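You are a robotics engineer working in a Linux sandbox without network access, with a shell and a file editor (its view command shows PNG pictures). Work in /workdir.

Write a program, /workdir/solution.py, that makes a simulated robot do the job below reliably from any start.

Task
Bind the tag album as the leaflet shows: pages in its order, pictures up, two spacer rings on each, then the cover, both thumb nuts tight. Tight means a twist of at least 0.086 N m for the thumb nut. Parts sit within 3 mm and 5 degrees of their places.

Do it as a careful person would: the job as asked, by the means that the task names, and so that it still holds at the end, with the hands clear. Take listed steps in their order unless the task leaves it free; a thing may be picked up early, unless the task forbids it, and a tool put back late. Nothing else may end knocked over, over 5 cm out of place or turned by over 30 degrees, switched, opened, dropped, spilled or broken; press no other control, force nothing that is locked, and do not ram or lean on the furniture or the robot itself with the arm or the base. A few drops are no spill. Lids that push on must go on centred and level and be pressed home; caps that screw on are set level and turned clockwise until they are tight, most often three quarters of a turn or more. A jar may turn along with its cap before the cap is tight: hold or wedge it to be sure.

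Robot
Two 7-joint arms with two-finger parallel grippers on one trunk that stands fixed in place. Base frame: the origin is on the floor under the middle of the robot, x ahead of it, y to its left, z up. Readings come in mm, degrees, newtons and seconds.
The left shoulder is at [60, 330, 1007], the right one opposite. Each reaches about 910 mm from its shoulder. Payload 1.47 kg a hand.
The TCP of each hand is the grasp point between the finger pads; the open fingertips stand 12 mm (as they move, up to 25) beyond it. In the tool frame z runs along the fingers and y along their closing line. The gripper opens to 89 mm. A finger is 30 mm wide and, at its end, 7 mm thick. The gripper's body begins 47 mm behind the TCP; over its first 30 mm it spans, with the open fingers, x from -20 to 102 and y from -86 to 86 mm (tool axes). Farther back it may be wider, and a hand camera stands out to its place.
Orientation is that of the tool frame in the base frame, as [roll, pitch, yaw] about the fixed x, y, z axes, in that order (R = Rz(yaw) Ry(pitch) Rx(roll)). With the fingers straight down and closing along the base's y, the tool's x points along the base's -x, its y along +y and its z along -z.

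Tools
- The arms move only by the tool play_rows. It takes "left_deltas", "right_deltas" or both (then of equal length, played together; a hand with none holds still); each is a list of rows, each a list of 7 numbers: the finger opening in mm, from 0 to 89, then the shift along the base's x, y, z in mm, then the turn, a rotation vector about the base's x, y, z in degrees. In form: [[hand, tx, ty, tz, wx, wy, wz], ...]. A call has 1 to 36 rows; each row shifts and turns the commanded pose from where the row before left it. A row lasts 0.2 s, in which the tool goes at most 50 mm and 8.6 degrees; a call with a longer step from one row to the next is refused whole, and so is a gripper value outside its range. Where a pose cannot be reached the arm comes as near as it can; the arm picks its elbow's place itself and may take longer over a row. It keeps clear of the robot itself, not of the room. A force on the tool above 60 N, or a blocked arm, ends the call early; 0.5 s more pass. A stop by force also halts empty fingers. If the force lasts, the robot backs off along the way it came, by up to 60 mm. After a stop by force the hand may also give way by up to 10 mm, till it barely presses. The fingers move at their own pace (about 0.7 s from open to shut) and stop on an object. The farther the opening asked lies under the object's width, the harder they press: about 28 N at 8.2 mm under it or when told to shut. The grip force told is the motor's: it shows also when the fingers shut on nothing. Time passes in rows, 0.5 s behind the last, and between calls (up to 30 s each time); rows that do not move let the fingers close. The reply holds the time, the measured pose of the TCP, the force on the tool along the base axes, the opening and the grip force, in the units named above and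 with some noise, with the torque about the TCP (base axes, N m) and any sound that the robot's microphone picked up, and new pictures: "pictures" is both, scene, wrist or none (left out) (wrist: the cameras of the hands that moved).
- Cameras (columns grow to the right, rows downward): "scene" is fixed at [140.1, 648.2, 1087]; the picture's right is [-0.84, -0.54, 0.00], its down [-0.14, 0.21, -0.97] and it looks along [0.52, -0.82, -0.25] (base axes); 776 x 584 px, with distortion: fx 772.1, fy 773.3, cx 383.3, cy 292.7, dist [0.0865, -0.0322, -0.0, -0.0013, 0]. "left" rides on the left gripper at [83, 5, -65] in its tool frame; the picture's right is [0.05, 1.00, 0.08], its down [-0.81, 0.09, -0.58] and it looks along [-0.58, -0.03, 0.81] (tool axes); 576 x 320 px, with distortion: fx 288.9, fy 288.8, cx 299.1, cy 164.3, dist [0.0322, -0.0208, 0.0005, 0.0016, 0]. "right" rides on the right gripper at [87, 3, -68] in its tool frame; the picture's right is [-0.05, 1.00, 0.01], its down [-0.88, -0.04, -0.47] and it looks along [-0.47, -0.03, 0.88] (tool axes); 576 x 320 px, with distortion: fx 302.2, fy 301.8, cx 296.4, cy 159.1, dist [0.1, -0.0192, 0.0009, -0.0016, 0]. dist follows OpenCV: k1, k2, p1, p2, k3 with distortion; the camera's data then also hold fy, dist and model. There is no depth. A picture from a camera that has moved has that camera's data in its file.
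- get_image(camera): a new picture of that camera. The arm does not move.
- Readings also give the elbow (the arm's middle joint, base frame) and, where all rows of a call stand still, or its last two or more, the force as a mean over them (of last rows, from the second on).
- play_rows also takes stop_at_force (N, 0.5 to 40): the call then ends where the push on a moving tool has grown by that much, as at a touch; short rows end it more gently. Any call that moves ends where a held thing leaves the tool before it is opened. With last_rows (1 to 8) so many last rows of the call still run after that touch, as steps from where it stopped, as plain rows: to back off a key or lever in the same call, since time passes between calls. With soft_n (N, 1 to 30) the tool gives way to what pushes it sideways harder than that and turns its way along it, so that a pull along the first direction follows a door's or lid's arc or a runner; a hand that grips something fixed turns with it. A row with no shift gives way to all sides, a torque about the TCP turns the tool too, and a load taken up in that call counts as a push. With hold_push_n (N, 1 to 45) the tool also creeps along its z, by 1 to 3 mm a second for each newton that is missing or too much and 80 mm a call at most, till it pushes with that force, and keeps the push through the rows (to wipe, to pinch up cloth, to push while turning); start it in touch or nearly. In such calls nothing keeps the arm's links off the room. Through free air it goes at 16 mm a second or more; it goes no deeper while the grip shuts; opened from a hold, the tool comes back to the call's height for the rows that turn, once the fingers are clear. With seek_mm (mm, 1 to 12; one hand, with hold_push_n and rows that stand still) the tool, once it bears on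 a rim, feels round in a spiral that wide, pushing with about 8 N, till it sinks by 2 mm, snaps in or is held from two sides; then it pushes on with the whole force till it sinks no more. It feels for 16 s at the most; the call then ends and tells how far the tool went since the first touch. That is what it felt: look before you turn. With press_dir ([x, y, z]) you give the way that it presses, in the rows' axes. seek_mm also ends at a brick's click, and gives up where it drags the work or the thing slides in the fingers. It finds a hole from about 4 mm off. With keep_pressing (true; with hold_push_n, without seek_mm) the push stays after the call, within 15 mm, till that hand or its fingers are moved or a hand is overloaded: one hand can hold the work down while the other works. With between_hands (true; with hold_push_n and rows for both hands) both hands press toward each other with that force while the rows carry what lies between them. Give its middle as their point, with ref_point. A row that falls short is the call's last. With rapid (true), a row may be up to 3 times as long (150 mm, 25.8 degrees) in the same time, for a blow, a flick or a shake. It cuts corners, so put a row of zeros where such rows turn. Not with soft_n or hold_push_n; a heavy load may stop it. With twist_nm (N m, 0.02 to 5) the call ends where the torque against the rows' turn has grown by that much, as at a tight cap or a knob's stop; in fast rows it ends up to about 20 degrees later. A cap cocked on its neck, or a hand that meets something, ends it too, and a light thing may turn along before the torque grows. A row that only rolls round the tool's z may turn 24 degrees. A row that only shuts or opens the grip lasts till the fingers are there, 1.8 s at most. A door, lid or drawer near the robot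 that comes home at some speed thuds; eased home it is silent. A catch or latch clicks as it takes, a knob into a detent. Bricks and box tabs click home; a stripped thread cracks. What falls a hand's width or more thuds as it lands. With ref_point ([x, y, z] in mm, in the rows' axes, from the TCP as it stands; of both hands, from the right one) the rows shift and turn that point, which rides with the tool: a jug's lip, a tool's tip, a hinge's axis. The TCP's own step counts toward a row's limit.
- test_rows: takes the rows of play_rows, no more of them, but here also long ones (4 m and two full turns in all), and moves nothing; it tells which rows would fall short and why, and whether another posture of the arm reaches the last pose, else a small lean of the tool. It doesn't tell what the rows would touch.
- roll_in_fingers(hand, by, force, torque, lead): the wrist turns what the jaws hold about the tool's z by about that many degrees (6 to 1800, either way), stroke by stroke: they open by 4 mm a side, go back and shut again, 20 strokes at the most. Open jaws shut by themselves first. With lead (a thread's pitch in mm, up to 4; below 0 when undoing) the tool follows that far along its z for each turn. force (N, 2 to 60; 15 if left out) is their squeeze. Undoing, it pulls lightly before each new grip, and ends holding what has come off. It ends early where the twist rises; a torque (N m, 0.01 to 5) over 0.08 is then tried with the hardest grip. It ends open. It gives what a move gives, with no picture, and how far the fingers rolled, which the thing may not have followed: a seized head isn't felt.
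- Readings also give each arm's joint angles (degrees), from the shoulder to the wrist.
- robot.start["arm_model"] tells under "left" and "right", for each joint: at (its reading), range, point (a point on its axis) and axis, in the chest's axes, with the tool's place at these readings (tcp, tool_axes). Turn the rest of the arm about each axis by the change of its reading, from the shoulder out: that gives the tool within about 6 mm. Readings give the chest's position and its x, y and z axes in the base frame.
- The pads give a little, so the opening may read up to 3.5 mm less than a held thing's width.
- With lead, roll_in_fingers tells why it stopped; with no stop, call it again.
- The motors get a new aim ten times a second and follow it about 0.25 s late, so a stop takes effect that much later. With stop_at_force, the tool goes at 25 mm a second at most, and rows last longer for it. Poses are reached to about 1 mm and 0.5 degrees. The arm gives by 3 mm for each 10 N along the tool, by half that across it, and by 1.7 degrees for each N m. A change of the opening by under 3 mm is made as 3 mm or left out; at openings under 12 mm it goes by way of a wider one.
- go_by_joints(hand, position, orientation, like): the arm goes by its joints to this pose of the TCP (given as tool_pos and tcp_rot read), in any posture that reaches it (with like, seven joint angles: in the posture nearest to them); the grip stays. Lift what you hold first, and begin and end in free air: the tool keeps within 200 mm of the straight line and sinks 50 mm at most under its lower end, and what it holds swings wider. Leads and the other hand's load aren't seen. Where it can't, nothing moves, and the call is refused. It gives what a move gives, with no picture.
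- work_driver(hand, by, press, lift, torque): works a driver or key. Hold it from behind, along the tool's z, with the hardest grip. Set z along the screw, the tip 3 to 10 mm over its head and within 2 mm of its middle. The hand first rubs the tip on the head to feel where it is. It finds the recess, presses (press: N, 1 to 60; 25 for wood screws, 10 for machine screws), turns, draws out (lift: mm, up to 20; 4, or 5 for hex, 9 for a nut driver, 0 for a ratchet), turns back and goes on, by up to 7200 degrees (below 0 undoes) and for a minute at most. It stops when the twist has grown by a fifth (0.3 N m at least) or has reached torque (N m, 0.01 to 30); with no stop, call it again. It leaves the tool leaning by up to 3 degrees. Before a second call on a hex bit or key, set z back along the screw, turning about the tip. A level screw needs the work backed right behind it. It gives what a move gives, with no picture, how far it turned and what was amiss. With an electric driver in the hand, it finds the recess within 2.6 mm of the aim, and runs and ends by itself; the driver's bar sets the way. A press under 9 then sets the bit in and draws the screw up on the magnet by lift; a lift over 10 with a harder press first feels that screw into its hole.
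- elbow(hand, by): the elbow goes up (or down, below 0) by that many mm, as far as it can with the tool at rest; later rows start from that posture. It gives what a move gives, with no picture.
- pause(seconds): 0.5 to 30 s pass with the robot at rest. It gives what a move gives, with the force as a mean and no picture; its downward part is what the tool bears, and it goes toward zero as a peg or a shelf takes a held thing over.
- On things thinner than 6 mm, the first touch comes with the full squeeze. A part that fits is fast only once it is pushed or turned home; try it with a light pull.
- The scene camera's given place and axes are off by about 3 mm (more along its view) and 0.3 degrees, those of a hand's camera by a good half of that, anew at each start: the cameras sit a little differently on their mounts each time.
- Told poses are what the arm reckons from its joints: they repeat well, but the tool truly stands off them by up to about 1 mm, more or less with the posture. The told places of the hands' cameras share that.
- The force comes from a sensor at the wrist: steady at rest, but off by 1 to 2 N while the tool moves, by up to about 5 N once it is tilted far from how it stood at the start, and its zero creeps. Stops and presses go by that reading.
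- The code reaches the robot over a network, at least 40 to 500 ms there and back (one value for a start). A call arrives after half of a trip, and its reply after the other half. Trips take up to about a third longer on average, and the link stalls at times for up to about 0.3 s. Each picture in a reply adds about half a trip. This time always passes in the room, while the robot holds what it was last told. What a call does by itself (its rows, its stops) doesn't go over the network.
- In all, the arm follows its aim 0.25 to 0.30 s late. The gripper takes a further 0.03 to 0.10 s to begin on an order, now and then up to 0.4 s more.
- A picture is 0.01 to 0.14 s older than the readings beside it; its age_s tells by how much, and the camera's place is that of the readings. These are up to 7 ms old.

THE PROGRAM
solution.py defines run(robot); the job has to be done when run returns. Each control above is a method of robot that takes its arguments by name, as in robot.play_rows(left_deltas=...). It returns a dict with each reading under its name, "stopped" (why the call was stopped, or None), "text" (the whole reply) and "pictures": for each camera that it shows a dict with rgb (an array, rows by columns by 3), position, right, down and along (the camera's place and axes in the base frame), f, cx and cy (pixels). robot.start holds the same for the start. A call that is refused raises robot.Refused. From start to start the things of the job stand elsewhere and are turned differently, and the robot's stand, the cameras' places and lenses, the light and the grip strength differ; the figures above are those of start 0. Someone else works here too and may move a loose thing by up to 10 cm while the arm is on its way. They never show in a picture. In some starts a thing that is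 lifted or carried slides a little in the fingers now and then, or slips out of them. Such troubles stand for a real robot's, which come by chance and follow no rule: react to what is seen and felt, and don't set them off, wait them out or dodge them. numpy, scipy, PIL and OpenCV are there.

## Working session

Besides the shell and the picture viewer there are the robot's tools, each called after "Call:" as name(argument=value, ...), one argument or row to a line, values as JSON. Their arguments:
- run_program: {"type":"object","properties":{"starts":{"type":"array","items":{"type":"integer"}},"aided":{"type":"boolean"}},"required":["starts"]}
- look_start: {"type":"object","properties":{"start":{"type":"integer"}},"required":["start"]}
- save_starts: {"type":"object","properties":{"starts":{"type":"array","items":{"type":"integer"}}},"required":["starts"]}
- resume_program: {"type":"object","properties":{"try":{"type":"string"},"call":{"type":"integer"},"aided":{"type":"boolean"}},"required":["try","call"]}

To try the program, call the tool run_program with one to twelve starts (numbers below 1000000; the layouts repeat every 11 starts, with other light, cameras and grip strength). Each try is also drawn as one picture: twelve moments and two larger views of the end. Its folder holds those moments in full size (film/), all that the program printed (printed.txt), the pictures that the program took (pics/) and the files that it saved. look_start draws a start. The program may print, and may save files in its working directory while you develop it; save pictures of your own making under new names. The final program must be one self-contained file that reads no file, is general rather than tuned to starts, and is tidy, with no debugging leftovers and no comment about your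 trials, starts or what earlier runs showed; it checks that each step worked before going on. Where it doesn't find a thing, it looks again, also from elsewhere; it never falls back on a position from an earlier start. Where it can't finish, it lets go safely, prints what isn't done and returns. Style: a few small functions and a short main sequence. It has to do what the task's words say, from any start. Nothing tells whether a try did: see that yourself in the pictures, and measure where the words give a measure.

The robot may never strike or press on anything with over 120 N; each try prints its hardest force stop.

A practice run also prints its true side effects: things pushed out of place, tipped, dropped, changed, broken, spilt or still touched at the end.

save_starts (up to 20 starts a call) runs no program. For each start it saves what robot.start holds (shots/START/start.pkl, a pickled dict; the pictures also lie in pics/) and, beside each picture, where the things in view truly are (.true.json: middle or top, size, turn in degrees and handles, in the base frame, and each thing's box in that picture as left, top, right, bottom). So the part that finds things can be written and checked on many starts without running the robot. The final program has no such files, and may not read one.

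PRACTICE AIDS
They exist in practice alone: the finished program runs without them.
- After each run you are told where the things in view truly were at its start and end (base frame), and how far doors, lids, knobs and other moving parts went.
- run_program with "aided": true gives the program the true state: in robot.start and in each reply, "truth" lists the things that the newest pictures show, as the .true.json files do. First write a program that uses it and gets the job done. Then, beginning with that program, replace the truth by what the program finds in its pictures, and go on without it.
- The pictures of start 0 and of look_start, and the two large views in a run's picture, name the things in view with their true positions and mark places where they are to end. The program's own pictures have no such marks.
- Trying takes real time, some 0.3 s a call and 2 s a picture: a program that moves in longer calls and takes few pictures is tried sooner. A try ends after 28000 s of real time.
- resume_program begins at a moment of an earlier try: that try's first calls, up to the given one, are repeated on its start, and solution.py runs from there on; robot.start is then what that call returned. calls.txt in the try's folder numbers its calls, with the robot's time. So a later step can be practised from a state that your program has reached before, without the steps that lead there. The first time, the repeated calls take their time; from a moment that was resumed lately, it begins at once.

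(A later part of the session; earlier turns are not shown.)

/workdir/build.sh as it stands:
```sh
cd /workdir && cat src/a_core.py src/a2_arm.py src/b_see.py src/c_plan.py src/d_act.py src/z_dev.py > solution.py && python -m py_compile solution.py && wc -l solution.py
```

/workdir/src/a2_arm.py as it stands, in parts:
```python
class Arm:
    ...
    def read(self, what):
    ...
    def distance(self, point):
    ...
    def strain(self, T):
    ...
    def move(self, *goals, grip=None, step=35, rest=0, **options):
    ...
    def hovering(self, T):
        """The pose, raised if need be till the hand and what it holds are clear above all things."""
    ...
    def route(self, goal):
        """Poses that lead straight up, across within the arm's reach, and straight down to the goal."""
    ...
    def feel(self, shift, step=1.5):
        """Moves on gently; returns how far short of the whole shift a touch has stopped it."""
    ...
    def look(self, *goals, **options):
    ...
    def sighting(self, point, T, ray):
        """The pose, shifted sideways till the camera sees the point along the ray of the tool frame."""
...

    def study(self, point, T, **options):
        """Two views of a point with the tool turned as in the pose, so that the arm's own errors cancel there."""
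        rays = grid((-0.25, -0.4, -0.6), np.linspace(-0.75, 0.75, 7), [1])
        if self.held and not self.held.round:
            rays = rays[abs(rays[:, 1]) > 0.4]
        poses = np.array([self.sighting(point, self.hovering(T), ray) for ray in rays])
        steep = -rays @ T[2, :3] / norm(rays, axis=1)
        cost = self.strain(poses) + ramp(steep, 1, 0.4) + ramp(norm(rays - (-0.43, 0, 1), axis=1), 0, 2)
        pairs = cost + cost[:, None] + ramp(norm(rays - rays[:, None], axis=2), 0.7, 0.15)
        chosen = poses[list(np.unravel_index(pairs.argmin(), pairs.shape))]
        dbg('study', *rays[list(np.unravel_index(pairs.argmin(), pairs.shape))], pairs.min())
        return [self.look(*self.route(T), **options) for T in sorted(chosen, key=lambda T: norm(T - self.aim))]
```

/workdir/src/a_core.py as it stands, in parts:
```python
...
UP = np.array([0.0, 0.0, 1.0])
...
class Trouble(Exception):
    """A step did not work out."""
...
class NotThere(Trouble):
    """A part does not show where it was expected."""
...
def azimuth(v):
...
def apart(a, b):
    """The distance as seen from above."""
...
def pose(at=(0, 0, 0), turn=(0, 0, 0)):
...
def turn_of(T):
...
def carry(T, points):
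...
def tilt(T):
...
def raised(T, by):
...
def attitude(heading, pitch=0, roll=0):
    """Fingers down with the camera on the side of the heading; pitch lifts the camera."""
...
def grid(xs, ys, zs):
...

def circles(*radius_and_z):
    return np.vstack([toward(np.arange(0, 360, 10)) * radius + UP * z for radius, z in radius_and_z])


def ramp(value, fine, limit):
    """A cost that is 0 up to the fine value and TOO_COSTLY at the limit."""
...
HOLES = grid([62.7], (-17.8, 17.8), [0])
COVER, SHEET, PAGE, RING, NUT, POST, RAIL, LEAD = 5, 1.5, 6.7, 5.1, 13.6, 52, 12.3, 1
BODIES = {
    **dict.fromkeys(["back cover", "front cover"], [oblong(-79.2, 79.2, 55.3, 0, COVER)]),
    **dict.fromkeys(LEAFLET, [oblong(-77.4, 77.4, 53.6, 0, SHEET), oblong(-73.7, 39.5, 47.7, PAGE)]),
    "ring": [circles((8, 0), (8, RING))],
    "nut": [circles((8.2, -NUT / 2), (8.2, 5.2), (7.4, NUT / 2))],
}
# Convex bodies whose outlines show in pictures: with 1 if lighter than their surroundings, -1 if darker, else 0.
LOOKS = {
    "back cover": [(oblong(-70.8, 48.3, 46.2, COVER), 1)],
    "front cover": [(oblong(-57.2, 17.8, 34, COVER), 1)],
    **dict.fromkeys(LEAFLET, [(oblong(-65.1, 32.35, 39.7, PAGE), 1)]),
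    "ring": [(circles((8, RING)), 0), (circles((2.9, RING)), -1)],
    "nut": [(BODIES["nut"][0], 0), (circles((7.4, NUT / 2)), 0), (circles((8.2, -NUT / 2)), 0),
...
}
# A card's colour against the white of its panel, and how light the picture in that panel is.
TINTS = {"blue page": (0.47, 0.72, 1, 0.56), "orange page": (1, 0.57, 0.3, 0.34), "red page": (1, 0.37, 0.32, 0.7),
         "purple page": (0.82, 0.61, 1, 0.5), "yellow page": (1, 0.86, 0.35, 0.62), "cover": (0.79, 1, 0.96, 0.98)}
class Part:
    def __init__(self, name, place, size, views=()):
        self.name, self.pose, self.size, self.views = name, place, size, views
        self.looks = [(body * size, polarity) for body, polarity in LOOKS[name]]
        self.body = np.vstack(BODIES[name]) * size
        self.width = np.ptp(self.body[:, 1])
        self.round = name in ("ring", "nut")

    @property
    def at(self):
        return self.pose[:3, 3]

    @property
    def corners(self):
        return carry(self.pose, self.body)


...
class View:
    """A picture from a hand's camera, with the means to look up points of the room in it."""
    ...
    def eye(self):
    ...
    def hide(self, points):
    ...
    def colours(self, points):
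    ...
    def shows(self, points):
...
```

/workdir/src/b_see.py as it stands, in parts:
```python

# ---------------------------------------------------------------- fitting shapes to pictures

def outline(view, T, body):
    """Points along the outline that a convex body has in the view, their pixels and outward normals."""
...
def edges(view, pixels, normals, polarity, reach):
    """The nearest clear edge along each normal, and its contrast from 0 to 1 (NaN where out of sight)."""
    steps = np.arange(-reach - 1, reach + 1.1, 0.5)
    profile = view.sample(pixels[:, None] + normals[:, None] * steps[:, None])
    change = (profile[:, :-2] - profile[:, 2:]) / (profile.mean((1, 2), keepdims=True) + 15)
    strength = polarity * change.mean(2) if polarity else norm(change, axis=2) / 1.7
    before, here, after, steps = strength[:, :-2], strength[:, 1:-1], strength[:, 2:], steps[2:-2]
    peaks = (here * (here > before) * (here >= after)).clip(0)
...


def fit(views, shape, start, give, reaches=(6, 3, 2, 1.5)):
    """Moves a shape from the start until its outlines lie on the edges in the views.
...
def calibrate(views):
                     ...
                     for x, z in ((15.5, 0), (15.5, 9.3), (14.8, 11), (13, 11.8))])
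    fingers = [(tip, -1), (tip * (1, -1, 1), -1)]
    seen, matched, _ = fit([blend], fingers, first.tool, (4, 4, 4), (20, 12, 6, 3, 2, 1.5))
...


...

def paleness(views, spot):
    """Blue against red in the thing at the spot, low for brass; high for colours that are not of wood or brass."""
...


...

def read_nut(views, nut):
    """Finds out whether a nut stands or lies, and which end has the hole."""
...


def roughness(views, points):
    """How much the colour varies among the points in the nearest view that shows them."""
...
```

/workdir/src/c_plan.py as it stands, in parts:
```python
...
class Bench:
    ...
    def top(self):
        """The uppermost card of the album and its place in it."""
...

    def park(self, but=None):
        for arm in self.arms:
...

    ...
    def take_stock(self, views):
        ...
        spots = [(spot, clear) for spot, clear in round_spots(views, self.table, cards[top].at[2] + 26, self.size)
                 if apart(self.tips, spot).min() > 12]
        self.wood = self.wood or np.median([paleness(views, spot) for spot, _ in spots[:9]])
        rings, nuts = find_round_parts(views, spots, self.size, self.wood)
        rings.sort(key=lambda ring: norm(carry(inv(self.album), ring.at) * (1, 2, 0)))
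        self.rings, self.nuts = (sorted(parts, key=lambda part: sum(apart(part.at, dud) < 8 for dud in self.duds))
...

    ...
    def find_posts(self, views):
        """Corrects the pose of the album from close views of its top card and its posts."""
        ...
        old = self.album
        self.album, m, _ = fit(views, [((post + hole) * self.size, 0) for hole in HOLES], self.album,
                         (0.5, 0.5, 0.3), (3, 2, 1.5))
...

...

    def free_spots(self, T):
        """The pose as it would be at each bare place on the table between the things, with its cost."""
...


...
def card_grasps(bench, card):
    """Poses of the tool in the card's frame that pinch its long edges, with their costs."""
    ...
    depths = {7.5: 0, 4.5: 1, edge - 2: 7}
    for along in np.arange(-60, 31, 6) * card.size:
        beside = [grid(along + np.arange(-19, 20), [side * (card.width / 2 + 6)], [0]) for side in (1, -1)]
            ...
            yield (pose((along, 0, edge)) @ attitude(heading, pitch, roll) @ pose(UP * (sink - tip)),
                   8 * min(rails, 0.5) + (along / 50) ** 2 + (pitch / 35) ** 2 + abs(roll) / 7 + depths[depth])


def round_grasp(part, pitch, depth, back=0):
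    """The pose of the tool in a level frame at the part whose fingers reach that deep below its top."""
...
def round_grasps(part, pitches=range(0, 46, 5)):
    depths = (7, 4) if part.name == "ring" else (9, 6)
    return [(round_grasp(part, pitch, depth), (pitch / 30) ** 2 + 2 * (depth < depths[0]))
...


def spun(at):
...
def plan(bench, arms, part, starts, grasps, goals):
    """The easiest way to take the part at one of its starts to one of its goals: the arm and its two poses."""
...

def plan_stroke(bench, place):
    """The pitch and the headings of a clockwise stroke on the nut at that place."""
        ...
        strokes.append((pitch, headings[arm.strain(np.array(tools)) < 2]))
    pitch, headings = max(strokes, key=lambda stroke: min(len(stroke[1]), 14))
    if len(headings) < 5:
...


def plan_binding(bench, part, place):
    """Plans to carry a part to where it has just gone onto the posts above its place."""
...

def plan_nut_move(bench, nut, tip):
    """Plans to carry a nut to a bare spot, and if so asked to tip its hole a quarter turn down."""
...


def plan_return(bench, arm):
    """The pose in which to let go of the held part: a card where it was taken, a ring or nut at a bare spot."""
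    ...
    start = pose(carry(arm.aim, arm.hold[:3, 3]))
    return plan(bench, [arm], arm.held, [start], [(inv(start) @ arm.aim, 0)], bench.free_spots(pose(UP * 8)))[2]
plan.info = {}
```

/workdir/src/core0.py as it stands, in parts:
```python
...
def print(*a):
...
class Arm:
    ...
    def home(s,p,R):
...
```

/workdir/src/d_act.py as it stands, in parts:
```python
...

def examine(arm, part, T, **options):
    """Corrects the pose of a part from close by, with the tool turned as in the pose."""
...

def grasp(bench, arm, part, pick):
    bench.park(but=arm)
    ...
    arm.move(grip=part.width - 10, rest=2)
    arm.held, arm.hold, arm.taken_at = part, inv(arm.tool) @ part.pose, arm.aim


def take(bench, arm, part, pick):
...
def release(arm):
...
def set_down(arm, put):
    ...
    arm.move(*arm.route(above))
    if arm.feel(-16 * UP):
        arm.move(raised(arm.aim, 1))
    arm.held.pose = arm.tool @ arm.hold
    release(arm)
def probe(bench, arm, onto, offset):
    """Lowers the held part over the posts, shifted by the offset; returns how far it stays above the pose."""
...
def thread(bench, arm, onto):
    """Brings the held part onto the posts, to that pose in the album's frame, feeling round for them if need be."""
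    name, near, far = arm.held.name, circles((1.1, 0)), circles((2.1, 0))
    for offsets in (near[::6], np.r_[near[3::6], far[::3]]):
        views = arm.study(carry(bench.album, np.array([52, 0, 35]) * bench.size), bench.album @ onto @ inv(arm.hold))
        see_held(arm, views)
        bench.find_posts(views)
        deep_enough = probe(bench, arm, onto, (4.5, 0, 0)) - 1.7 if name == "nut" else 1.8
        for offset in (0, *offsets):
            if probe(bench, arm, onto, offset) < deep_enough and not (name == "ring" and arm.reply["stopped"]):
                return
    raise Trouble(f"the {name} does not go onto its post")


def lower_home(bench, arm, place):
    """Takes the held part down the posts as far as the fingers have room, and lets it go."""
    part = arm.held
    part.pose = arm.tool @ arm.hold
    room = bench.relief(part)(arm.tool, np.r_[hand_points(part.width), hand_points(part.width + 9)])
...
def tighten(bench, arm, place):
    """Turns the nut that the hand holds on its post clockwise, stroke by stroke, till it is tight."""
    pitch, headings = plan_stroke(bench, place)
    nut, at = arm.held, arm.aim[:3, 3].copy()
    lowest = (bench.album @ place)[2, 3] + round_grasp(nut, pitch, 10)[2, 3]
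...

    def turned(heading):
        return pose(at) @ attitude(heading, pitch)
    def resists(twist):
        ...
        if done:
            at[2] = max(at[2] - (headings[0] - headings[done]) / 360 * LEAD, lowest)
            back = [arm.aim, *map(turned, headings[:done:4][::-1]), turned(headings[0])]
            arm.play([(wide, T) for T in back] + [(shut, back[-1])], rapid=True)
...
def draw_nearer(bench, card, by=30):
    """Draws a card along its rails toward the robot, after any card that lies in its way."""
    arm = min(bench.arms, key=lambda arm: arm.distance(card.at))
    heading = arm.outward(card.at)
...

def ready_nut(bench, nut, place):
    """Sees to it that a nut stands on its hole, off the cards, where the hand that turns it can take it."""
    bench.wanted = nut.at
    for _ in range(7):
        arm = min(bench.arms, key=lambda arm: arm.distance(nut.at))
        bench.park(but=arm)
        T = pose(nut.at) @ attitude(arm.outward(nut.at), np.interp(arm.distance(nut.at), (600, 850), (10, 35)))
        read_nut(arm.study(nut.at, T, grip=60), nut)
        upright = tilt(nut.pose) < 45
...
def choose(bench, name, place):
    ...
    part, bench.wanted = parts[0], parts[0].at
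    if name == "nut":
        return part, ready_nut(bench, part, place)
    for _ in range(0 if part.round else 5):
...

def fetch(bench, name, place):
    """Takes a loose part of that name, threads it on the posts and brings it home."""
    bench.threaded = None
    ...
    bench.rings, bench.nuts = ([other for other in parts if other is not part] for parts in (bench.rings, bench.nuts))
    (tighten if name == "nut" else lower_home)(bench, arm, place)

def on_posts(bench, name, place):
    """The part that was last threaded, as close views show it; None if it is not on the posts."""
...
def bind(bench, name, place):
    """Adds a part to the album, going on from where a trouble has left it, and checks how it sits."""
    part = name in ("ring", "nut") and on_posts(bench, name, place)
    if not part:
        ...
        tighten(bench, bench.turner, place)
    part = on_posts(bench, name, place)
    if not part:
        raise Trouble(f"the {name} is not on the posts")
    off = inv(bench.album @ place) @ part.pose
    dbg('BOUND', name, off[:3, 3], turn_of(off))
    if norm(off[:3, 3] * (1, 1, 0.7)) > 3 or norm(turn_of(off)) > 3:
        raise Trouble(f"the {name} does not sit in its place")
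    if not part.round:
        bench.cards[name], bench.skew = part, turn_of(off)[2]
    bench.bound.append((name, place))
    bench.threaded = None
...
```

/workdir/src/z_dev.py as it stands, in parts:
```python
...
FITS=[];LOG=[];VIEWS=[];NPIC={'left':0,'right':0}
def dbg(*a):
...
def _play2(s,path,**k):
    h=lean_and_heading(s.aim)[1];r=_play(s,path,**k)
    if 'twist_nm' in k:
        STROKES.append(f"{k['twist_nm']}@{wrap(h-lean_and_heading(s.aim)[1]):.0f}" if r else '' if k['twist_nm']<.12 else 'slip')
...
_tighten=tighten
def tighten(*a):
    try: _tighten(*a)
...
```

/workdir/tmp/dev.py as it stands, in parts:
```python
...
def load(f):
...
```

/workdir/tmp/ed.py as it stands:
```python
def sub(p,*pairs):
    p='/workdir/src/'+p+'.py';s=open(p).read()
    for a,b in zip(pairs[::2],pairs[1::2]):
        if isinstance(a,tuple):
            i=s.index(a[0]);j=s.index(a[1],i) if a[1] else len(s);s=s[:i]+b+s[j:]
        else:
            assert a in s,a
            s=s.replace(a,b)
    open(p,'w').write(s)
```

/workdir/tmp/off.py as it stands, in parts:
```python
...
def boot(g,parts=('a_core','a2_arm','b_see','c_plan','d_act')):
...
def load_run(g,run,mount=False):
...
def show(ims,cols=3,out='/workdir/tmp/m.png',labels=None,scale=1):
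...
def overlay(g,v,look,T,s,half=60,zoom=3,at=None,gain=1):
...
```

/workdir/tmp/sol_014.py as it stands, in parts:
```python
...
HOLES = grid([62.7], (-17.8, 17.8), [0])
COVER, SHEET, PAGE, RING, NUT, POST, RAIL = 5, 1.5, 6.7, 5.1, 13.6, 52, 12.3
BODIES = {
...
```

View /workdir/tmp/m.png

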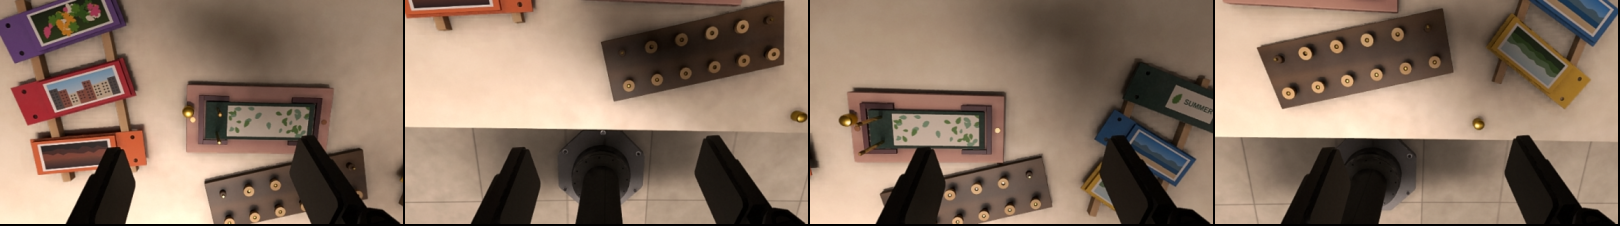

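```bash
cd /workdir/tmp; python - <<'E'
from ed import sub
sub('a_core','''def circles(''','''def box(low, high):
    return grid(*np.linspace(low, high, 5).T)


def circles(''',
'''# Convex bodies whose outlines show in pictures: with 1 if lighter than their surroundings, -1 if darker, else 0.
''','''# Convex bodies whose outlines show in pictures, each with how it differs from its surroundings, if that is known.
LIGHTER, DARKER, YELLOWER = (0.33, 0.33, 0.33), (-0.33, -0.33, -0.33), (0.4, 0.4, -0.8)
''','COVER), 1)]','COVER), LIGHTER)]','PAGE), 1)]','PAGE), LIGHTER)]',
('    "ring": [(circles((8, RING))','}\n# A card'),'''    "ring": [(circles((8, RING)), None), (circles((2.9, RING)), DARKER)],
    "nut": [(BODIES["nut"][0], YELLOWER), (circles((2.5, -NUT / 2)), DARKER)],
''')
sub('b_see','polarity * change.mean(2) if polarity else','change @ polarity if polarity else',
'[(tip, -1), (tip * (1, -1, 1), -1)]','[(tip, DARKER), (tip * (1, -1, 1), DARKER)]',
('def paleness','def read_nut'),'''def colouring(views, spot):
    """Of the thing at the spot: how pale it is (brass less than wood, all else more), and how yellow it stands out."""
    steep = sorted((view for view in views if view.shows(spot + circles((7, 0)))), key=lambda v: norm(v.eye - spot))
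    inside, outside = (np.vstack([view.colours(spot + points) / view.white + 0.01 for view in steep[:3]]).T
                       for points in (circles((4, 0), (6, 0)), circles((14, 0))))
    green, blue = inside[1:] / inside[0]
    return (np.percentile(blue, 20) + 3 * max(abs(np.median(green) - 0.83) - 0.17, 0),
            np.log(np.median(green / blue) / np.nanmedian(outside[1] / outside[2])))


def find_round_parts(views, spots, size, wood):
    """The rings among the spots, and what may be nuts, the likeliest first; wood is the paleness of a ring."""
    rings, nuts = [], []
    for spot, clear in spots:
        pale, yellow = colouring(views, spot)
        brassy = clear - max(pale / wood, 0.6) + min(yellow, 0.25)
        if clear > 0.66 and 0.78 < pale / wood < 1.4:
            rings.append(Part("ring", pose(spot - UP * RING), size))
        elif brassy > -0.05:
            nuts.append((brassy, Part("nut", pose(spot - UP * 3), size)))
    return rings, [nut for _, nut in sorted(nuts, key=lambda pair: -pair[0])]


def refit(views, part):
    """Corrects the pose of a part from close views."""
    if part.round:
        starts, turns = [raised(part.pose, by) for by in (0, -4, 4)], [20 * part.on_its_side]
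    else:
        starts, turns = [part.pose @ pose((by, 0, 0)) for by in (0, -7, 7)], [3, 3, 3]
    fits = [fit(views, part.looks, start, [4, 4, 4, *turns], reaches)
            for start in starts for reaches in ((5, 3, 2, 1.5), (14, 9, 5, 3, 2, 1.5))]
    best = max(matched for _, matched, _ in fits)
    T = next(T for T, matched, _ in fits if matched > best - 0.03)
    dbg('refit', part.name, round(best, 2), (T - part.pose)[:3, 3], turn_of(inv(part.pose) @ T), [v.id for v in views], T[:3, 3]); FITS.append((part.name, part.size, T, best, [v.id for v in views]))
    if best < 0.55:
        raise NotThere(f"the {part.name} is not where it should be")
    part.pose, part.views = T, views


''')
sub('a_core','''    @property
    def corners(self):''','''    @property
    def on_its_side(self):
        return 45 < tilt(self.pose) < 135

    @property
    def corners(self):''')
sub('a2_arm',('    def study(',None),'''    def unseen(self, points, poses, opening):
        """For each pose of the tool, the share of the points that would be outside the picture or hidden."""
        view = View(self, self.robot.start["pictures"][self.name])
        view.tool, view.told, view.opening = np.eye(4), self.mount, opening
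        if self.held:
            view.hide(carry(self.hold, self.held.body * 1.05))
        return np.isnan(view.colours(np.array([carry(inv(T), points) for T in poses]))).mean((1, 2))

    def study(self, points, T, grip=None):
        """Two views of the points with the tool turned as in the pose, so that the arm's own errors cancel there."""
        rays = grid(np.linspace(-0.2, -0.95, 6), np.linspace(-0.9, 0.9, 13), [1])
        poses = np.array([self.sighting(points.mean(0), self.hovering(T), ray) for ray in rays])
        steep, unseen = -rays @ T[2, :3] / norm(rays, axis=1), self.unseen(points, poses, grip or self.width)
        cost = self.strain(poses) + ramp(steep, 1, 0.3) + ramp(norm(rays - (-0.43, 0, 1), axis=1), 0, 2) + 10 * unseen
        pairs = cost + cost[:, None] + ramp(norm(rays - rays[:, None], axis=2), 0.7, 0)
        chosen = poses[list(np.unravel_index(pairs.argmin(), pairs.shape))]
        dbg('study', *rays[list(np.unravel_index(pairs.argmin(), pairs.shape))], pairs.min(), unseen[list(np.unravel_index(pairs.argmin(), pairs.shape))])
        return [self.look(*self.route(T), grip=grip) for T in sorted(chosen, key=lambda T: norm(T - self.aim))]
''')
sub('c_plan','''                 if apart(self.tips, spot).min() > 12]''','''                 if apart(self.tips, spot).min() > 12 and (spot[2] < self.table + 35 or self.aside(spot) < 100)]''',
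'np.median([paleness(views, spot) for','np.median([colouring(views, spot)[0] for',
'rings.sort(key=lambda ring: norm(carry(inv(self.album), ring.at) * (1, 2, 0)))','rings.sort(key=lambda ring: self.aside(ring.at))',
'''    def park(self''','''    def aside(self, point):
        """How far the point is from the album's middle; under 100 on the album."""
        return norm(carry(inv(self.album), point) * (1, 2, 0))

    def park(self''','[((post + hole) * self.size, 0) for','[((post + hole) * self.size, None) for',
('    def free_spots','\n\n# ------'),'''    def free_spots(self, part, T, headings=range(0, 360, 15)):
        """The pose, turned by the headings, at the best bare places on the table for the part, with their costs."""
        patch = carry(pose(turn=UP * np.mean(headings)), box(part.body.min(0) - 18, part.body.max(0) + 18) * (1, 1, 0))
        patch = np.unique(np.vstack(patch[::5] + patch[::5, None]).round() / 2, axis=0)
        arm = self.turner if part.round else self.nearest(self.album[:3, 3])
        spots = [(roughness(self.views, patch + spot), ramp(arm.distance(spot), 600, 800), spot)
                 for spot in grid(range(450, 850, 20), range(-400, 401, 20), [self.table])
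                 if cv2.pointPolygonTest(self.extent, tuple(spot[:2]), False) > 0
                 and all(apart(patch + spot, nut.at).min() > 15 for nut in self.nuts[:2] if nut is not part)]
        bare = min(rough for rough, _, _ in spots) + 0.2
        return [(pose(spot, UP * heading) @ T, cost)
                for rough, cost, spot in spots if rough < bare for heading in headings]
''','''    def aside(self''','''    def nearest(self, point):
        return min(self.arms, key=lambda arm: arm.distance(point))

    def aside(self''',
'np.arange(-60, 31, 6)','np.arange(-42, 31, 6)','(along / 50) ** 2','((along + 6) / 40) ** 2',
'''(7, 4) if part.name == "ring" else (9, 6)''','''(8, 4) if part.name == "ring" else (11, 6)''',
('def plan_stroke','    pitch, headings = max('),'''def plan_stroke(bench, place, least_pitch):
    """The pitch and the headings of a clockwise stroke on the nut at that place."""
    arm, strokes = bench.turner, []
    headings = azimuth(bench.album[:3, 0]) - 97 * arm.side + np.arange(50, -51, -5)
    for pitch in range(least_pitch, 41, 5):
        tools = [pose((bench.album @ place)[:3, 3] + UP * 50) @ attitude(heading, pitch) for heading in headings]
        strokes.append((pitch, headings[arm.strain(np.array(tools)) < 2]))
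''','plan_stroke(bench, place)\n        goal','plan_stroke(bench, place, 10)\n        goal',
('def plan_nut_move','def plan_return'),'''def plan_relay(bench, card):
    """Plans to lay a card on the table where the arm that is nearer to the album can take it."""
    goals = bench.free_spots(card, pose(UP * 10), azimuth(bench.album[:3, 0]) + np.array([-10, 0, 10]))
    return plan(bench, bench.arms, card, [card.pose], card_grasps(bench, card), [(T, cost + 12) for T, cost in goals])


def plan_nut_move(bench, nut, tip):
    """Plans to carry a nut to a bare spot, and either to tip its hole a quarter turn down or to lay it handier."""
    starts = [pose(nut.at, UP * azimuth(nut.pose[:3, 2]))] if nut.on_its_side else spun(nut.at)
    if tip:
        grasps = [(round_grasp(nut, -12, np.ptp(nut.corners[:, 2]) - above, 10), above - 2) for above in (2, 4)]
        goals = bench.free_spots(nut, pose(UP * 11 * nut.size, (0, -68, 0)))
    elif nut.on_its_side:
        grasps = [(turn @ T, cost) for turn in spun(np.zeros(3))[::6] for T, cost in round_grasps(nut)]
        goals = bench.free_spots(nut, pose(UP * 8), range(-60, 61, 15))
    else:
        grasps, goals = round_grasps(nut), bench.free_spots(nut, pose(UP * 7))
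    return plan(bench, bench.arms, nut, starts, grasps, goals)


''',
'''    return plan(bench, [arm], arm.held, [start], [(inv(start) @ arm.aim, 0)], bench.free_spots(pose(UP * 8)))[2]''',
'''    goals = bench.free_spots(arm.held, pose(UP * 7))
    return plan(bench, [arm], arm.held, [start], [(inv(start) @ arm.aim, 0)], goals)[2]''')
sub('d_act',('def examine','def grasp'),'''def examine(arm, part, T, grip=None, read=refit):
    """Corrects the pose of a part from close by, with the tool turned as in the pose."""
    body, margin = part.looks[0][0], (6, 6, 0)
    read(arm.study(carry(part.pose, box(body.min(0) - margin, body.max(0) + margin)), T, grip), part)


def see_held(arm, views):
    """Finds how a card sits in the fingers, and blanks out the held part in the views."""
    part = arm.held
    if not part.round:
        part.pose = views[-1].tool @ arm.hold
        refit(views[-1:], part)
        arm.hold = inv(views[-1].tool) @ part.pose
    for view in views:
        view.hide(carry(view.tool @ arm.hold, part.body * 1.03))


''','''inv(arm.tool) @ part.pose, arm.aim
''','''inv(arm.tool) @ part.pose, arm.aim
    arm.hold[1, 3] = 0
''','''    if arm.feel(-16 * UP):
        arm.move(raised(arm.aim, 1))
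    arm.held.pose''','''    if arm.feel(-16 * UP):
        arm.move(raised(arm.aim, 0.5))
    arm.held.pose''',
('    name, near, far =','def lower_home'),'''    name, near, far = arm.held.name, circles((1.1, 0)), circles((2.1, 0))
    landmarks = np.r_[carry(bench.top[0].pose, box((-25, -23, PAGE), (66, 23, PAGE))), np.repeat(bench.tips, 15, 0)]
    for offsets in (near[::6], np.r_[near[3::6], far[::3]]):
        views = arm.study(landmarks, bench.album @ onto @ inv(arm.hold))
        see_held(arm, views)
        bench.find_posts(views)
        if name == "nut":
            deep_enough = probe(bench, arm, onto, (4.5, 0, 0)) - 1.7
        else:
            deep_enough = -1.2 if name == "ring" else 1.8
        if any(probe(bench, arm, onto, offset) < deep_enough for offset in (0, *offsets)):
            return
    raise Trouble(f"the {name} does not go onto its post")


''',
('def tighten(','    def turned'),'''def start_nut(bench, arm, place):
    """Gives the nut that the hand has set on its post a first turn, and lets it go."""
    pitch, headings = plan_stroke(bench, place, 10)
    arm.move(*(pose(arm.aim[:3, 3]) @ attitude(heading, pitch) for heading in headings[1:]), twist_nm=0.1)
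    release(arm)


def tighten(bench, nut, place):
    """Turns the nut on its post clockwise, stroke by stroke, till it is tight; the other hand holds the album."""
    arm, (pitch, headings) = bench.turner, plan_stroke(bench, place, 20)
    grasp(bench, arm, nut, pose(nut.at, UP * headings[0]) @ round_grasp(nut, pitch, 10))
    at = np.r_[arm.aim[:2, 3], (bench.album @ place)[2, 3] + round_grasp(nut, pitch, 10.5 * nut.size)[2, 3]]
    shut, wide = nut.width - 10, nut.width + 7

''','''            at[2] = max(at[2] - (headings[0] - headings[done]) / 360 * LEAD, lowest)
''','',
'min(bench.arms, key=lambda arm: arm.distance(card.at))','bench.nearest(card.at)',
'min(bench.arms, key=lambda arm: arm.distance(nut.at))','bench.nearest(nut.at)',
'read_nut(arm.study(nut.at, T, grip=60), nut)','examine(arm, nut, T, grip=60, read=read_nut)',
'''def ready_nut(''','''def ready_card(bench, card, place):
    """Sees to it that a card lies where a hand can take it to the posts, and returns the plan for that."""
    for _ in range(7):
        with suppress(OutOfReach):
            return plan_binding(bench, card, place)
        try:
            arm, pick, put = plan_relay(bench, card)
        except OutOfReach:
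            draw_nearer(bench, card)
        else:
            dbg('NUTMOVE relay')
            take(bench, arm, card, pick)
            set_down(arm, put)
            examine(arm, card, put)
    raise Trouble(f"the {card.name} stays out of reach")


def ready_nut(''',
'''"""Sees to it that a nut stands on its hole, off the cards, where the hand that turns it can take it."""''',
'''"""Sees to it that a nut stands on its hole on the table, within reach, and returns the plan to take it."""''',
('    if name == "nut":\n        return part, ready_nut','def fetch'),'''    return part, {"ring": plan_binding, "nut": ready_nut}.get(name, ready_card)(bench, part, place)


''','(tighten if name == "nut" else lower_home)','(start_nut if name == "nut" else lower_home)',
'threads it on the posts and brings it home.','and threads it on the posts.','name, and threads','name and threads',
('    part = name in ("ring", "nut") and on_posts','    off = inv('),'''    part = on_posts(bench, name, place)
    if not part:
        fetch(bench, name, place)
        part = on_posts(bench, name, place)
    if part and name == "nut":
        tighten(bench, part, place)
        part = on_posts(bench, name, place)
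    if not part:
        raise Trouble(f"the {name} is not on the posts")
''')
sub('a_core',', RAIL, LEAD = 5, 1.5, 6.7, 5.1, 13.6, 52, 12.3, 1',', RAIL = 5, 1.5, 6.7, 5.1, 13.6, 52, 12.3')
sub('z_dev','''    if 'twist_nm' in k:''','''    if 'twist_nm' in k and 'rapid' in k:''')
E
cd ..; sh build.sh; python -c "import solution"; cat > tmp/t30.py <<'E'
import sys;sys.path.insert(0,'tmp')
from off import *
import warnings;warnings.simplefilter('ignore')
boot(globals());dbg=lambda *a:0
ims=[];L=[]
for run in sorted(sum([glob.glob(f'/workdir/runs/{a}*') for a in sys.argv[1:]],[])):
    arms,V=load_run(globals(),run,True)
    for n,s,T,m,ids in pickle.load(open(f'{run}/fits.pkl','rb')):
        if n!='nut' or len(ids)<2: continue
        p=Part(n,pose(T[:3,3]+np.random.randn(3)*(1,1,2)),s);vs=[V[i] for i in ids]
        try: read_nut(vs,p)
        except Trouble: pass
        T2,m2=FITS[-1][2:4]
        for v in vs: ims.append(overlay(globals(),v,p.looks[:1],T2,1,half=34,zoom=1.5,gain=0))
        L+=[f'{m2:.2f} t{tilt(T2):.0f}',str((T2-T)[:3,3].round().astype(int))]
print(len(ims));show(ims[:160],16,labels=L)
E
python tmp/t30.py 018 014 012
```

```text
1276 solution.pyTraceback (most recent call last):
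  File "/workdir/tmp/t30.py", line 8, in <module>
    for n,s,T,m,ids in pickle.load(open(f'{run}/fits.pkl','rb')):
                                   ~~~~^^^^^^^^^^^^^^^^^^^^^^^^
FileNotFoundError: [Errno 2] No such file or directory: '/workdir/runs/012_start11/fits.pkl'
```

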